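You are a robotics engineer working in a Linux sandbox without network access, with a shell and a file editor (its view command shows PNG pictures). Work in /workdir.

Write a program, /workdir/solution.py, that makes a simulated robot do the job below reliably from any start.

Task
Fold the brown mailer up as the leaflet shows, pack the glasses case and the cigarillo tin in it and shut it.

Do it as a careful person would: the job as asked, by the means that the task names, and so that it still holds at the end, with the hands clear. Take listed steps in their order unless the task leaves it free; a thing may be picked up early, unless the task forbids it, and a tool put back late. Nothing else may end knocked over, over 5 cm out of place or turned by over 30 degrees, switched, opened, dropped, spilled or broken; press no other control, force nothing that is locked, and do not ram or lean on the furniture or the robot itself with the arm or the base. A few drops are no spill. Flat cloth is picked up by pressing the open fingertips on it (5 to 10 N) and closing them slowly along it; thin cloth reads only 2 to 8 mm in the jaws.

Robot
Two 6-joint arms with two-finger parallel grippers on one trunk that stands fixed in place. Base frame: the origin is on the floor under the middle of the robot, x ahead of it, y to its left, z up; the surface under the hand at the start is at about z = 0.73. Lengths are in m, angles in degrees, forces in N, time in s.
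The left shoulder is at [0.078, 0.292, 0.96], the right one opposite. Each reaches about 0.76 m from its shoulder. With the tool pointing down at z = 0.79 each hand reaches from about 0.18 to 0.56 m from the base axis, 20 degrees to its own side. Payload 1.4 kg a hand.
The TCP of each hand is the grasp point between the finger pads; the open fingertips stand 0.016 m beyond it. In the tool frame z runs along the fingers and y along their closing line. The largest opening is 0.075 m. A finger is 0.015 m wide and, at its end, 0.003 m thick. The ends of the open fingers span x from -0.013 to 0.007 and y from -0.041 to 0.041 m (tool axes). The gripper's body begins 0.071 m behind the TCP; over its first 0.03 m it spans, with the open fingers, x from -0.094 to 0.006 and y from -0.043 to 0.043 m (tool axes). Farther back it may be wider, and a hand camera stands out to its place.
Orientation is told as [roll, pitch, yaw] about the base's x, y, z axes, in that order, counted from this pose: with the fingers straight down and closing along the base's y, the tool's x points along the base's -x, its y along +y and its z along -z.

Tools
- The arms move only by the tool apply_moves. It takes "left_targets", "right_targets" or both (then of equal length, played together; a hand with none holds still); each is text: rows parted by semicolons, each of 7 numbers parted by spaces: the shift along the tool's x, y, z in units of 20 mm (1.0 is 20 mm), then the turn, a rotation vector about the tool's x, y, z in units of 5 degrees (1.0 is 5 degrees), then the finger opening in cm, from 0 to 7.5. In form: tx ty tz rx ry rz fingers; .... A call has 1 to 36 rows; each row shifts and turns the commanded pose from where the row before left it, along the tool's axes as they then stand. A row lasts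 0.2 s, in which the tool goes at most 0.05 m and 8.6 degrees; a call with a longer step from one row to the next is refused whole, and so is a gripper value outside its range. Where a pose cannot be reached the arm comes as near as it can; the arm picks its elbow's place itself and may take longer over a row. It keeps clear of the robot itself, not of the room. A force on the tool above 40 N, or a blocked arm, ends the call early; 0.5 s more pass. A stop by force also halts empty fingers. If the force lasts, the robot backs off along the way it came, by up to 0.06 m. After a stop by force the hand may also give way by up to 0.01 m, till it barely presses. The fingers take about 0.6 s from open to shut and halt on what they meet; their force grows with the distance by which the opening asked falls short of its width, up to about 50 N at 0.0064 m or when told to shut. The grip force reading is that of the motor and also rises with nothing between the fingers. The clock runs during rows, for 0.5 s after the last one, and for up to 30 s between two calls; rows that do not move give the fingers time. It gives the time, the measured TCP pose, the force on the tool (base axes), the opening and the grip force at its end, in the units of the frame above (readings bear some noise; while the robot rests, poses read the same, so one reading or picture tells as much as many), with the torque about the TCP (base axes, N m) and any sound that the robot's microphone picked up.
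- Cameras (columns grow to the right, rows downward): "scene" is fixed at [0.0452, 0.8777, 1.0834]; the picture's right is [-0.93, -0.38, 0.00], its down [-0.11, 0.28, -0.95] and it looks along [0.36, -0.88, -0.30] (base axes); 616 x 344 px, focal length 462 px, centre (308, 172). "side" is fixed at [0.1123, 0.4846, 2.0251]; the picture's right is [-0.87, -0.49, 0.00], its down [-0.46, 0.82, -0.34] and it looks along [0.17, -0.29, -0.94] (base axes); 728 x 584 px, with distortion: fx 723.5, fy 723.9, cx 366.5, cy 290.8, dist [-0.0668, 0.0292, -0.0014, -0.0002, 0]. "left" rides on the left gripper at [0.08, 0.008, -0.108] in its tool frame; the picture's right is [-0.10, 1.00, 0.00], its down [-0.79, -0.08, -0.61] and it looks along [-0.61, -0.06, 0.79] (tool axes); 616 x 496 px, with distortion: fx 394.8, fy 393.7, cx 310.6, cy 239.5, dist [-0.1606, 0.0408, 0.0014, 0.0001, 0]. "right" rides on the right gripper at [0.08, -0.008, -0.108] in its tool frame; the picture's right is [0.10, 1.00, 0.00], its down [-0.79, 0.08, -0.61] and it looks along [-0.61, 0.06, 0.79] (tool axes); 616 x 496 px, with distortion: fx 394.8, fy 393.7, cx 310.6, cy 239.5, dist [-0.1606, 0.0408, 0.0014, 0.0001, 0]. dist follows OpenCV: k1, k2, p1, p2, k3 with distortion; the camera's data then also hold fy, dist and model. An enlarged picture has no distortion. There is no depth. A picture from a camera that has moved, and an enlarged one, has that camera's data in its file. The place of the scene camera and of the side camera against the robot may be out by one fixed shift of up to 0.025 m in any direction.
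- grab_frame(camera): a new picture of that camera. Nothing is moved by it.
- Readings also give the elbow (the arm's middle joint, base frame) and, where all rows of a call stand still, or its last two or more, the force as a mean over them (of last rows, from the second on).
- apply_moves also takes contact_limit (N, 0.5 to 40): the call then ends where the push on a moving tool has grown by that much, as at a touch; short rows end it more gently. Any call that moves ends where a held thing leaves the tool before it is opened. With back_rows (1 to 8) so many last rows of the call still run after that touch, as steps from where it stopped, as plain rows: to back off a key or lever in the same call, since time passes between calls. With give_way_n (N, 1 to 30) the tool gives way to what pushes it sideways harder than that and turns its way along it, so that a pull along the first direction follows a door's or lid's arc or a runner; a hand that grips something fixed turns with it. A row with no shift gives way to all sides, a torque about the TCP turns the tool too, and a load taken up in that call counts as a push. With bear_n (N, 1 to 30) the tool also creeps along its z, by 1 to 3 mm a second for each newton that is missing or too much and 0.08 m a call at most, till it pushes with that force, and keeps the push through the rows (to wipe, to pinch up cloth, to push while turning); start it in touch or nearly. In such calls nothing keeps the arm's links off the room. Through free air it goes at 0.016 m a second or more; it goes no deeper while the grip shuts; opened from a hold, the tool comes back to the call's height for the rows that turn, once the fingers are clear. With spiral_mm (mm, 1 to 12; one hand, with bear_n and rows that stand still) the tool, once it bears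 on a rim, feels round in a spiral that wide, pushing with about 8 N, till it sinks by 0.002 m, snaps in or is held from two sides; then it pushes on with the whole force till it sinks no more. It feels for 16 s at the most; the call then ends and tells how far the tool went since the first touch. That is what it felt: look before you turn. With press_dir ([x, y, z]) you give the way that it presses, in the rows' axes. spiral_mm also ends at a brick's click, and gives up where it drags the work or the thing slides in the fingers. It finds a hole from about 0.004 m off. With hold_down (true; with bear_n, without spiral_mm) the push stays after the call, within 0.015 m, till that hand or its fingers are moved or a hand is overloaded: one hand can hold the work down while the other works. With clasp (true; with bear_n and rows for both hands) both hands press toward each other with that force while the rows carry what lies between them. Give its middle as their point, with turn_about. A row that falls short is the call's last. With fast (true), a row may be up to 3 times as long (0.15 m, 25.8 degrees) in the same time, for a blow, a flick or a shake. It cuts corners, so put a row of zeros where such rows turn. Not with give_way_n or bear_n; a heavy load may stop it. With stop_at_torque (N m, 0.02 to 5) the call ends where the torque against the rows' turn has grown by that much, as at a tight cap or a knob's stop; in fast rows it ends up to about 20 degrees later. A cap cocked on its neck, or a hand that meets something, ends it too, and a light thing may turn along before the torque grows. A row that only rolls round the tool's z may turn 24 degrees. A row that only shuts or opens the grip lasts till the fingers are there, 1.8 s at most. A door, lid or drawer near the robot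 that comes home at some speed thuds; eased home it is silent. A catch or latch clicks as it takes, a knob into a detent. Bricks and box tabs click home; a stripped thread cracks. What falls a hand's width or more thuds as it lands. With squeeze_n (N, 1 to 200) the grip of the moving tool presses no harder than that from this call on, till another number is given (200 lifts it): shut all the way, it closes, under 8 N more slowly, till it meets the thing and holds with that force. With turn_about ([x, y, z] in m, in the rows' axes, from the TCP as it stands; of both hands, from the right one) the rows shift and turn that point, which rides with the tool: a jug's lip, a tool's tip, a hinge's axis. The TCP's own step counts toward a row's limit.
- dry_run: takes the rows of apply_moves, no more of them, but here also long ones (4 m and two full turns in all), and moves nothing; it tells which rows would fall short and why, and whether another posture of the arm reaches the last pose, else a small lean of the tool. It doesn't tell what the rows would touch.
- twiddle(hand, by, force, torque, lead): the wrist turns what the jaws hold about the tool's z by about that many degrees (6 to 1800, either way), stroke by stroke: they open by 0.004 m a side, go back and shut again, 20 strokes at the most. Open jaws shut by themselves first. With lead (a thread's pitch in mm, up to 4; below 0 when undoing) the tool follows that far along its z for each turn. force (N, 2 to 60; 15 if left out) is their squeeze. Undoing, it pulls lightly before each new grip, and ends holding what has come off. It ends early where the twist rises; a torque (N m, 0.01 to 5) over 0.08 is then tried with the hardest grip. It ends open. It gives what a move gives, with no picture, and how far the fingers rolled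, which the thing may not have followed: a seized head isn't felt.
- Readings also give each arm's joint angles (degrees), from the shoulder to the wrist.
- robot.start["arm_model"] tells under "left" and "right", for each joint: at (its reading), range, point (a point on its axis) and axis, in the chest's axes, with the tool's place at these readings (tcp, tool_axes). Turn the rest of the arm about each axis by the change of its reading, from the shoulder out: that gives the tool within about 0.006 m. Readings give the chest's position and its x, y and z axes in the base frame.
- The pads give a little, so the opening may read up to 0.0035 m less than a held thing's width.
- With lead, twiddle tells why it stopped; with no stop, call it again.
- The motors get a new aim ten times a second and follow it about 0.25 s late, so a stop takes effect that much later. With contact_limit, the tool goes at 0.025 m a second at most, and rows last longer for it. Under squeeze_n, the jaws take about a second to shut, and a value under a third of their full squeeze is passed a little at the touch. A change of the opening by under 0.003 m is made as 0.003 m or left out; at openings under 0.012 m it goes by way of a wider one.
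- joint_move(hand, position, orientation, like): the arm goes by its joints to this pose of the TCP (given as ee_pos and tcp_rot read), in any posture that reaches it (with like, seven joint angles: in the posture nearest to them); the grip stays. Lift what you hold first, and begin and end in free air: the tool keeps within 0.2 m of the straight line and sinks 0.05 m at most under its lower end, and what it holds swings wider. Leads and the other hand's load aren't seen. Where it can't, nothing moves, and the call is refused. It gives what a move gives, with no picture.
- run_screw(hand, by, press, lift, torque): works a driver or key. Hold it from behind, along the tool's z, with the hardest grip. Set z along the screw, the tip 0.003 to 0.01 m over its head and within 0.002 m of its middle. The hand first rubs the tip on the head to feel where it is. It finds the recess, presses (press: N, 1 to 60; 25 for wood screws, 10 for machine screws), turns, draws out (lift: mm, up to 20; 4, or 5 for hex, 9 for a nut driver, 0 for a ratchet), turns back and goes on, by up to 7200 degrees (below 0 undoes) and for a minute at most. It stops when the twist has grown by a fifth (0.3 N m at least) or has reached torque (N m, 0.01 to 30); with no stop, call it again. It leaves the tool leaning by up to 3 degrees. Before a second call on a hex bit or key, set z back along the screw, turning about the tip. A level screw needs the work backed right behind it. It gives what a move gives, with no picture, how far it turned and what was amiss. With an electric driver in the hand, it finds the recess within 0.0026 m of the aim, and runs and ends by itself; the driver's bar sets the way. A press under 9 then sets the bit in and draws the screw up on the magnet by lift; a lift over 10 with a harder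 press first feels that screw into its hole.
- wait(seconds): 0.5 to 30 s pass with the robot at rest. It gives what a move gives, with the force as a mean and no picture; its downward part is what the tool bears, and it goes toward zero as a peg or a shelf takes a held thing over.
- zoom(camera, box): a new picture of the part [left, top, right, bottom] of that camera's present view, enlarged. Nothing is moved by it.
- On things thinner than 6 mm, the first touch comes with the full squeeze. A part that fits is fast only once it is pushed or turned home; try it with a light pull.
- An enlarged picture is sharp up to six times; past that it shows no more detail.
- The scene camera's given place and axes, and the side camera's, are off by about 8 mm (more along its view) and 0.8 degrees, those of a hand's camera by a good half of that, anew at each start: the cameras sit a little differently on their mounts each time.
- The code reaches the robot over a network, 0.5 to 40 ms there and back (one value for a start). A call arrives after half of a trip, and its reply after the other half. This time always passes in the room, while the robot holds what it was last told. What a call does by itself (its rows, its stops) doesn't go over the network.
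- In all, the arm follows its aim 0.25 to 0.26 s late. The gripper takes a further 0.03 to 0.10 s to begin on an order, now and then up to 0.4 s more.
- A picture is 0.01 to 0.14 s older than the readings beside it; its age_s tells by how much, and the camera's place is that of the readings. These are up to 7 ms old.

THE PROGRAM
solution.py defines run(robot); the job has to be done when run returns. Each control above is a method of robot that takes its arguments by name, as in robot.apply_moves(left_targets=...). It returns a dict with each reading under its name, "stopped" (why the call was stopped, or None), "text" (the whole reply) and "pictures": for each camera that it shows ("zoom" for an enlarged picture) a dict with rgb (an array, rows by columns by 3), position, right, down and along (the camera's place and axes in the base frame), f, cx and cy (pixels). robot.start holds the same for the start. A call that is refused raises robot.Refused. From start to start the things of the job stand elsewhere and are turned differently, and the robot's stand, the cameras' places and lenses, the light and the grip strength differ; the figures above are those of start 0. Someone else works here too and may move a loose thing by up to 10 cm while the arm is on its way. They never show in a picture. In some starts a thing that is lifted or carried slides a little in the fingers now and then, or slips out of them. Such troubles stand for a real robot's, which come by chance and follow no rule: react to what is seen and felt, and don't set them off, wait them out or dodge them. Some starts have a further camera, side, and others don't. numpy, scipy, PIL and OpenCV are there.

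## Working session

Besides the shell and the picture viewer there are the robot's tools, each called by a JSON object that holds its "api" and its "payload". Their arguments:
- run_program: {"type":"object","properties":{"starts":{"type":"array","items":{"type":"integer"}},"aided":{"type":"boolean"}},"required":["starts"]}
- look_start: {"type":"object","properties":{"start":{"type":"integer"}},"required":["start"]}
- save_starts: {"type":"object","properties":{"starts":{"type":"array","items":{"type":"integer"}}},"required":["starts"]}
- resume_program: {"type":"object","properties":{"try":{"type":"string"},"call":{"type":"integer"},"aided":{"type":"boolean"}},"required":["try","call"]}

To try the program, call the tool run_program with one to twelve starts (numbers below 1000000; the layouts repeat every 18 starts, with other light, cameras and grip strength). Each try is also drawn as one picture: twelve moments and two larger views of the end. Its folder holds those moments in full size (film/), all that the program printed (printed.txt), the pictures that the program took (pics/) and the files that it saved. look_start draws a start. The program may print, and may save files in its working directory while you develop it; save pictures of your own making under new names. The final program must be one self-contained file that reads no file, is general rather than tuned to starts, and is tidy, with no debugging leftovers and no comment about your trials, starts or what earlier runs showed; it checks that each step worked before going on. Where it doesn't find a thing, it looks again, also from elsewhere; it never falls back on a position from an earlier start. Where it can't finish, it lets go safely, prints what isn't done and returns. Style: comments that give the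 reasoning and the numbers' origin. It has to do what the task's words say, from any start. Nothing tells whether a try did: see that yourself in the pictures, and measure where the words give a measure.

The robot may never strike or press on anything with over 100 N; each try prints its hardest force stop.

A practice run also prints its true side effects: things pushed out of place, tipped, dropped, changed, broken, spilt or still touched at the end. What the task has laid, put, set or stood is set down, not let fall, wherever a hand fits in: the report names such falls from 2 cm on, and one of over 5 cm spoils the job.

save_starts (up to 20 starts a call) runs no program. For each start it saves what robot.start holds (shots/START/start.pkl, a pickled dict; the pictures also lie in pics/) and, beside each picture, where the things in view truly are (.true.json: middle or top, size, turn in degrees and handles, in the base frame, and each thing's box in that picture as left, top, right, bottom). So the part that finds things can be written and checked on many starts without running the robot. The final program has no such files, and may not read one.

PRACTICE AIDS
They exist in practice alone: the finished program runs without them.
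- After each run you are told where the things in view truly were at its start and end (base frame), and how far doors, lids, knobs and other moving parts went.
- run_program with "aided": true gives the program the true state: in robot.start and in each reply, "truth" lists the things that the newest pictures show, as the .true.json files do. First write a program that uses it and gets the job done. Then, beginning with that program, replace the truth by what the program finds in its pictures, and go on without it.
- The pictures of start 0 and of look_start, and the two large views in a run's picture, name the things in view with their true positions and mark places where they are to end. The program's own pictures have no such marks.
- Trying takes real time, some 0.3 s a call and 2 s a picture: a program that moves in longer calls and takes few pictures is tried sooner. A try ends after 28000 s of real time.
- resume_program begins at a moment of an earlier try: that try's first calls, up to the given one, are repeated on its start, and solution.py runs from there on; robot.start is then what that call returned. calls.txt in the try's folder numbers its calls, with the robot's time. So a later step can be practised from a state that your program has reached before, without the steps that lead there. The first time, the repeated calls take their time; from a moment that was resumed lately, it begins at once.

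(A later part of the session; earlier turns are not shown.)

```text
truly, parts that move: brown mailer front wall turns from 90 (shut) to 0 (open) degrees: 0 at the start, 0 to 146.2 on the way, 89.4 at the end; brown mailer left front ear turns from 90 (shut) to 0 (open) degrees: -0 at the start, -21 to 152.2 on the way, 89.5 at the end; brown mailer right front ear turns from 90 (shut) to 0 (open) degrees: -0 at the start, -26.8 to 151.9 on the way, 89.5 at the end; brown mailer left outer wall turns from 90 (shut) to 0 (open) degrees: -0 at the start, -0 to 89.9 on the way, 89.6 at the end; brown mailer back wall turns from 90 (shut) to 0 (open) degrees: -0 at the start, -0.4 to 90.9 on the way, 90.8 at the end; brown mailer right outer wall turns from 90 (shut) to 0 (open) degrees: -0 at the start, -0 to 90.4 on the way, 89.6 at the end; brown mailer left wall top turns from 90 (shut) to 0 (open) degrees: 0 at the start, 0 to 98.5 on the way, 87.1 at the end; brown mailer left back ear turns from 90 (shut) to 0 (open) degrees: 0 at the start, 0 to 151.8 on the way, 89.5 at the end

start 251: the program ran to its end; ended at 725 s after 464 calls; force stops 0; side effects: none; picture: runs/072_start251/film.png
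truly, at the start (base frame, m): brown mailer middle [0.463, 0.17, 0.731], turned -124.0 degrees; glasses case middle [0.438, -0.151, 0.748], turned -149.0 degrees; brown mailer inside top [0.466, 0.168, 0.733], turned -124.0 degrees; cigarillo tin middle [0.483, -0.226, 0.747], turned -149.0 degrees; brown mailer front wall middle [0.385, 0.221, 0.731], turned to 0.0 degrees (shut 90.0, open 0.0); brown mailer right front ear middle [0.319, 0.12, 0.731], turned to -0.0 degrees (shut 90.0, open 0.0); brown mailer right outer wall middle [0.389, 0.06, 0.731], turned to -0.0 degrees (shut 90.0, open 0.0); brown mailer left front ear middle [0.453, 0.322, 0.731], turned to -0.0 degrees (shut 90.0, open 0.0); brown mailer right wall top middle [0.369, 0.029, 0.731], turned to 0.0 degrees (shut 90.0, open 0.0); brown mailer right inner wall middle [0.348, -0.002, 0.731], turned to 0.0 degrees (shut 90.0, open 0.0); brown mailer left outer wall middle [0.536, 0.281, 0.731], turned to -0.0 degrees (shut 90.0, open 0.0); brown mailer back wall middle [0.54, 0.119, 0.731], turned to -0.0 degrees (shut 90.0, open 0.0); brown mailer right back ear middle [0.472, 0.018, 0.731], turned to 0.0 degrees (shut 90.0, open 0.0); brown mailer left wall top middle [0.557, 0.312, 0.731], turned to 0.0 degrees (shut 90.0, open 0.0); brown mailer left back ear middle [0.606, 0.22, 0.731], turned to 0.0 degrees (shut 90.0, open 0.0); brown mailer left inner wall middle [0.577, 0.342, 0.731], turned to 0.0 degrees (shut 90.0, open 0.0)
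truly, at the end (base frame, m): brown mailer middle [0.373, 0.182, 0.731], turned -86.0 degrees; glasses case middle [0.379, 0.181, 0.743], turned -85.0 degrees; brown mailer inside top [0.377, 0.182, 0.733], turned -86.0 degrees; cigarillo tin middle [0.379, 0.185, 0.763], turned -85.0 degrees; brown mailer left wall top middle [0.367, 0.277, 0.8], turned to 89.4 degrees (shut 90.0, open 0.0); brown mailer left front ear middle [0.334, 0.275, 0.764], turned to 89.5 degrees (shut 90.0, open 0.0); brown mailer left outer wall middle [0.367, 0.28, 0.766], turned to 89.6 degrees (shut 90.0, open 0.0); brown mailer left inner wall middle [0.367, 0.273, 0.766], turned to 90.0 degrees (shut 90.0, open 0.0); brown mailer left lid wing middle [0.369, 0.266, 0.772], turned to 97.6 degrees (shut 90.0, open 0.0); brown mailer left back ear middle [0.399, 0.279, 0.764], turned to 89.5 degrees (shut 90.0, open 0.0); grey parts board middle [0.46, -0.188, 0.734], turned -149.0 degrees; brown mailer lid middle [0.374, 0.182, 0.797], turned to 91.5 degrees (shut 90.0, open 0.0); brown mailer front wall middle [0.314, 0.178, 0.765], turned to 89.4 degrees (shut 90.0, open 0.0); brown mailer tuck flap middle [0.317, 0.179, 0.764], turned to 88.1 degrees (shut 90.0, open 0.0); brown mailer back wall middle [0.431, 0.186, 0.766], turned to 90.8 degrees (shut 90.0, open 0.0); brown mailer right wall top middle [0.379, 0.087, 0.8], turned to 89.7 degrees (shut 90.0, open 0.0)
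truly, parts that move: brown mailer front wall turns from 90 (shut) to 0 (open) degrees: 0 at the start, 0 to 149.9 on the way, 89.4 at the end; brown mailer right front ear turns from 90 (shut) to 0 (open) degrees: -0 at the start, -39.8 to 153.4 on the way, 89.5 at the end; brown mailer right outer wall turns from 90 (shut) to 0 (open) degrees: -0 at the start, -0 to 90.4 on the way, 89.6 at the end; brown mailer left front ear turns from 90 (shut) to 0 (open) degrees: -0 at the start, -36.3 to 153.1 on the way, 89.5 at the end; brown mailer right wall top turns from 90 (shut) to 0 (open) degrees: 0 at the start, 0 to 98.7 on the way, 89.7 at the end; brown mailer right inner wall turns from 90 (shut) to 0 (open) degrees: 0 at the start, 0 to 106.9 on the way, 89.7 at the end; brown mailer left outer wall turns from 90 (shut) to 0 (open) degrees: -0 at the start, -0 to 90.2 on the way, 89.6 at the end; brown mailer back wall turns from 90 (shut) to 0 (open) degrees: -0 at the start, -0.2 to 90.8 on the way, 90.8 at the end
```

```bash
cd /workdir; cmp solution.py /tmp/final_072.py && echo same; ls -d runs/072_* | head -20; for d in runs/072_*; do echo $d $(wc -c < $d/printed.txt); done; ls runs/072_* | head -20; wc -l solution.py
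```

```text
same
runs/072_start230
runs/072_start234
runs/072_start235
runs/072_start237
runs/072_start239
runs/072_start240
runs/072_start241
runs/072_start243
runs/072_start244
runs/072_start245
runs/072_start247
runs/072_start251
runs/072_start230 0
runs/072_start234 0
runs/072_start235 0
runs/072_start237 0
runs/072_start239 0
runs/072_start240 0
runs/072_start241 0
runs/072_start243 0
runs/072_start244 0
runs/072_start245 0
runs/072_start247 0
runs/072_start251 0
runs/072_start230:
calls.txt
film
film.png
pics
printed.txt
solution.py

runs/072_start234:
calls.txt
film
film.png
pics
printed.txt
solution.py

runs/072_start235:
calls.txt
film
film.png
2103 solution.py
```

View /workdir/runs/072_start245/film.png

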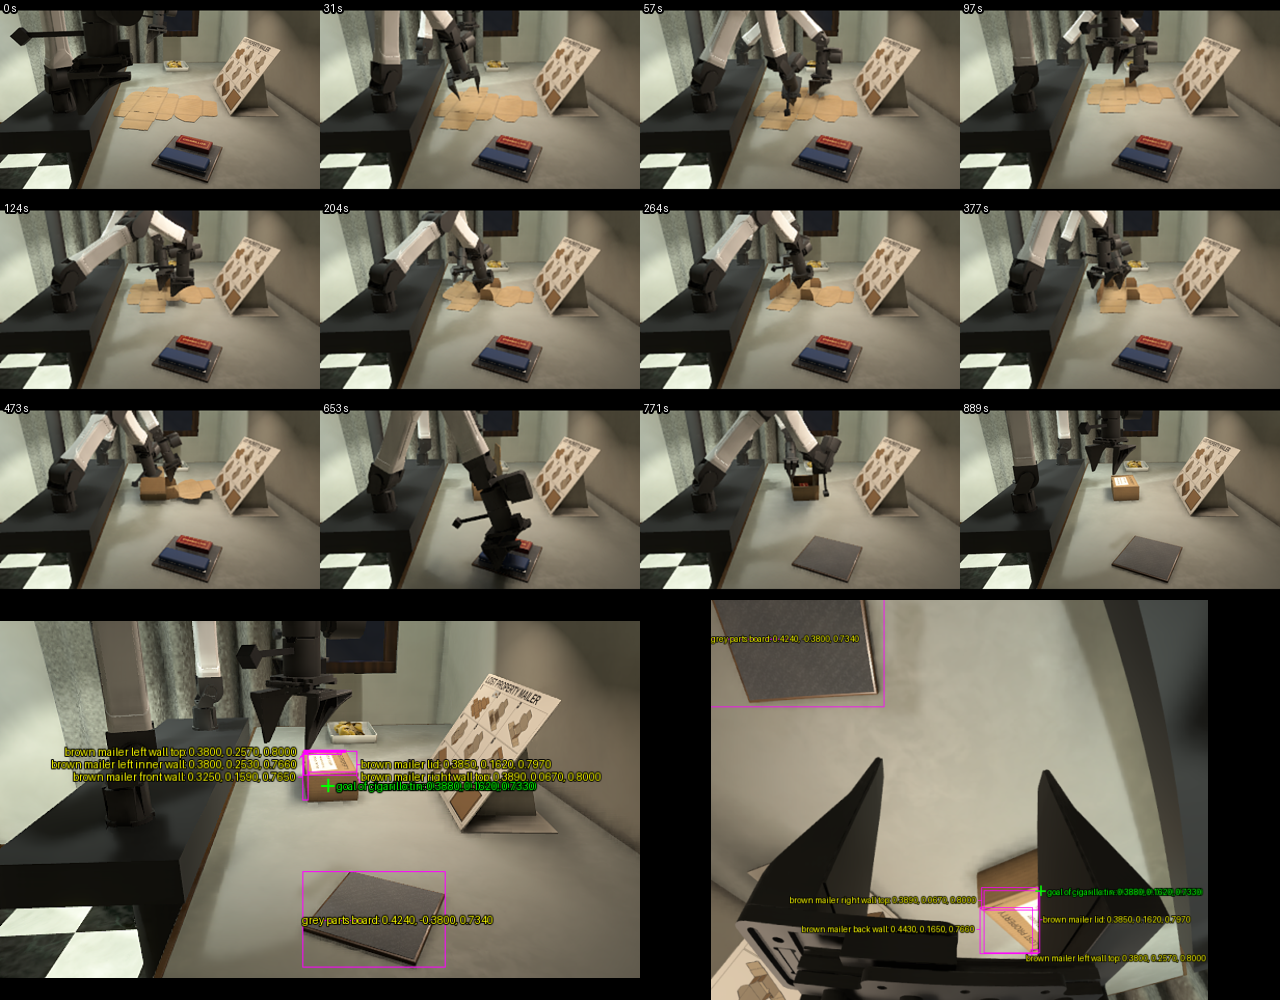

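```bash
cd /workdir; ls runs/072_start230/film; for d in runs/072_*; do cmp $d/solution.py solution.py; echo $d $(wc -l < $d/calls.txt); done; head -5 runs/072_start245/calls.txt; grep -n -i -E "open\(|pickle|truth|debug|imwrite|\.save\(" solution.py | head
```

```text
00_0s.png
01_24s.png
02_59s.png
03_91s.png
04_121s.png
05_169s.png
06_234s.png
07_304s.png
08_379s.png
09_477s.png
10_629s.png
11_765s.png
runs/072_start230 488
runs/072_start234 491
runs/072_start235 554
runs/072_start237 518
runs/072_start239 509
runs/072_start240 476
runs/072_start241 506
runs/072_start243 492
runs/072_start244 509
runs/072_start245 559
runs/072_start247 488
runs/072_start251 464
1 3.4 s apply_moves
2 3.4 s grab_frame
3 3.4 s grab_frame
4 5.2 s apply_moves
5 5.2 s grab_frame
1952:    def reopen(self, h, spots):
1988:            self.reopen(h, ridge)
```

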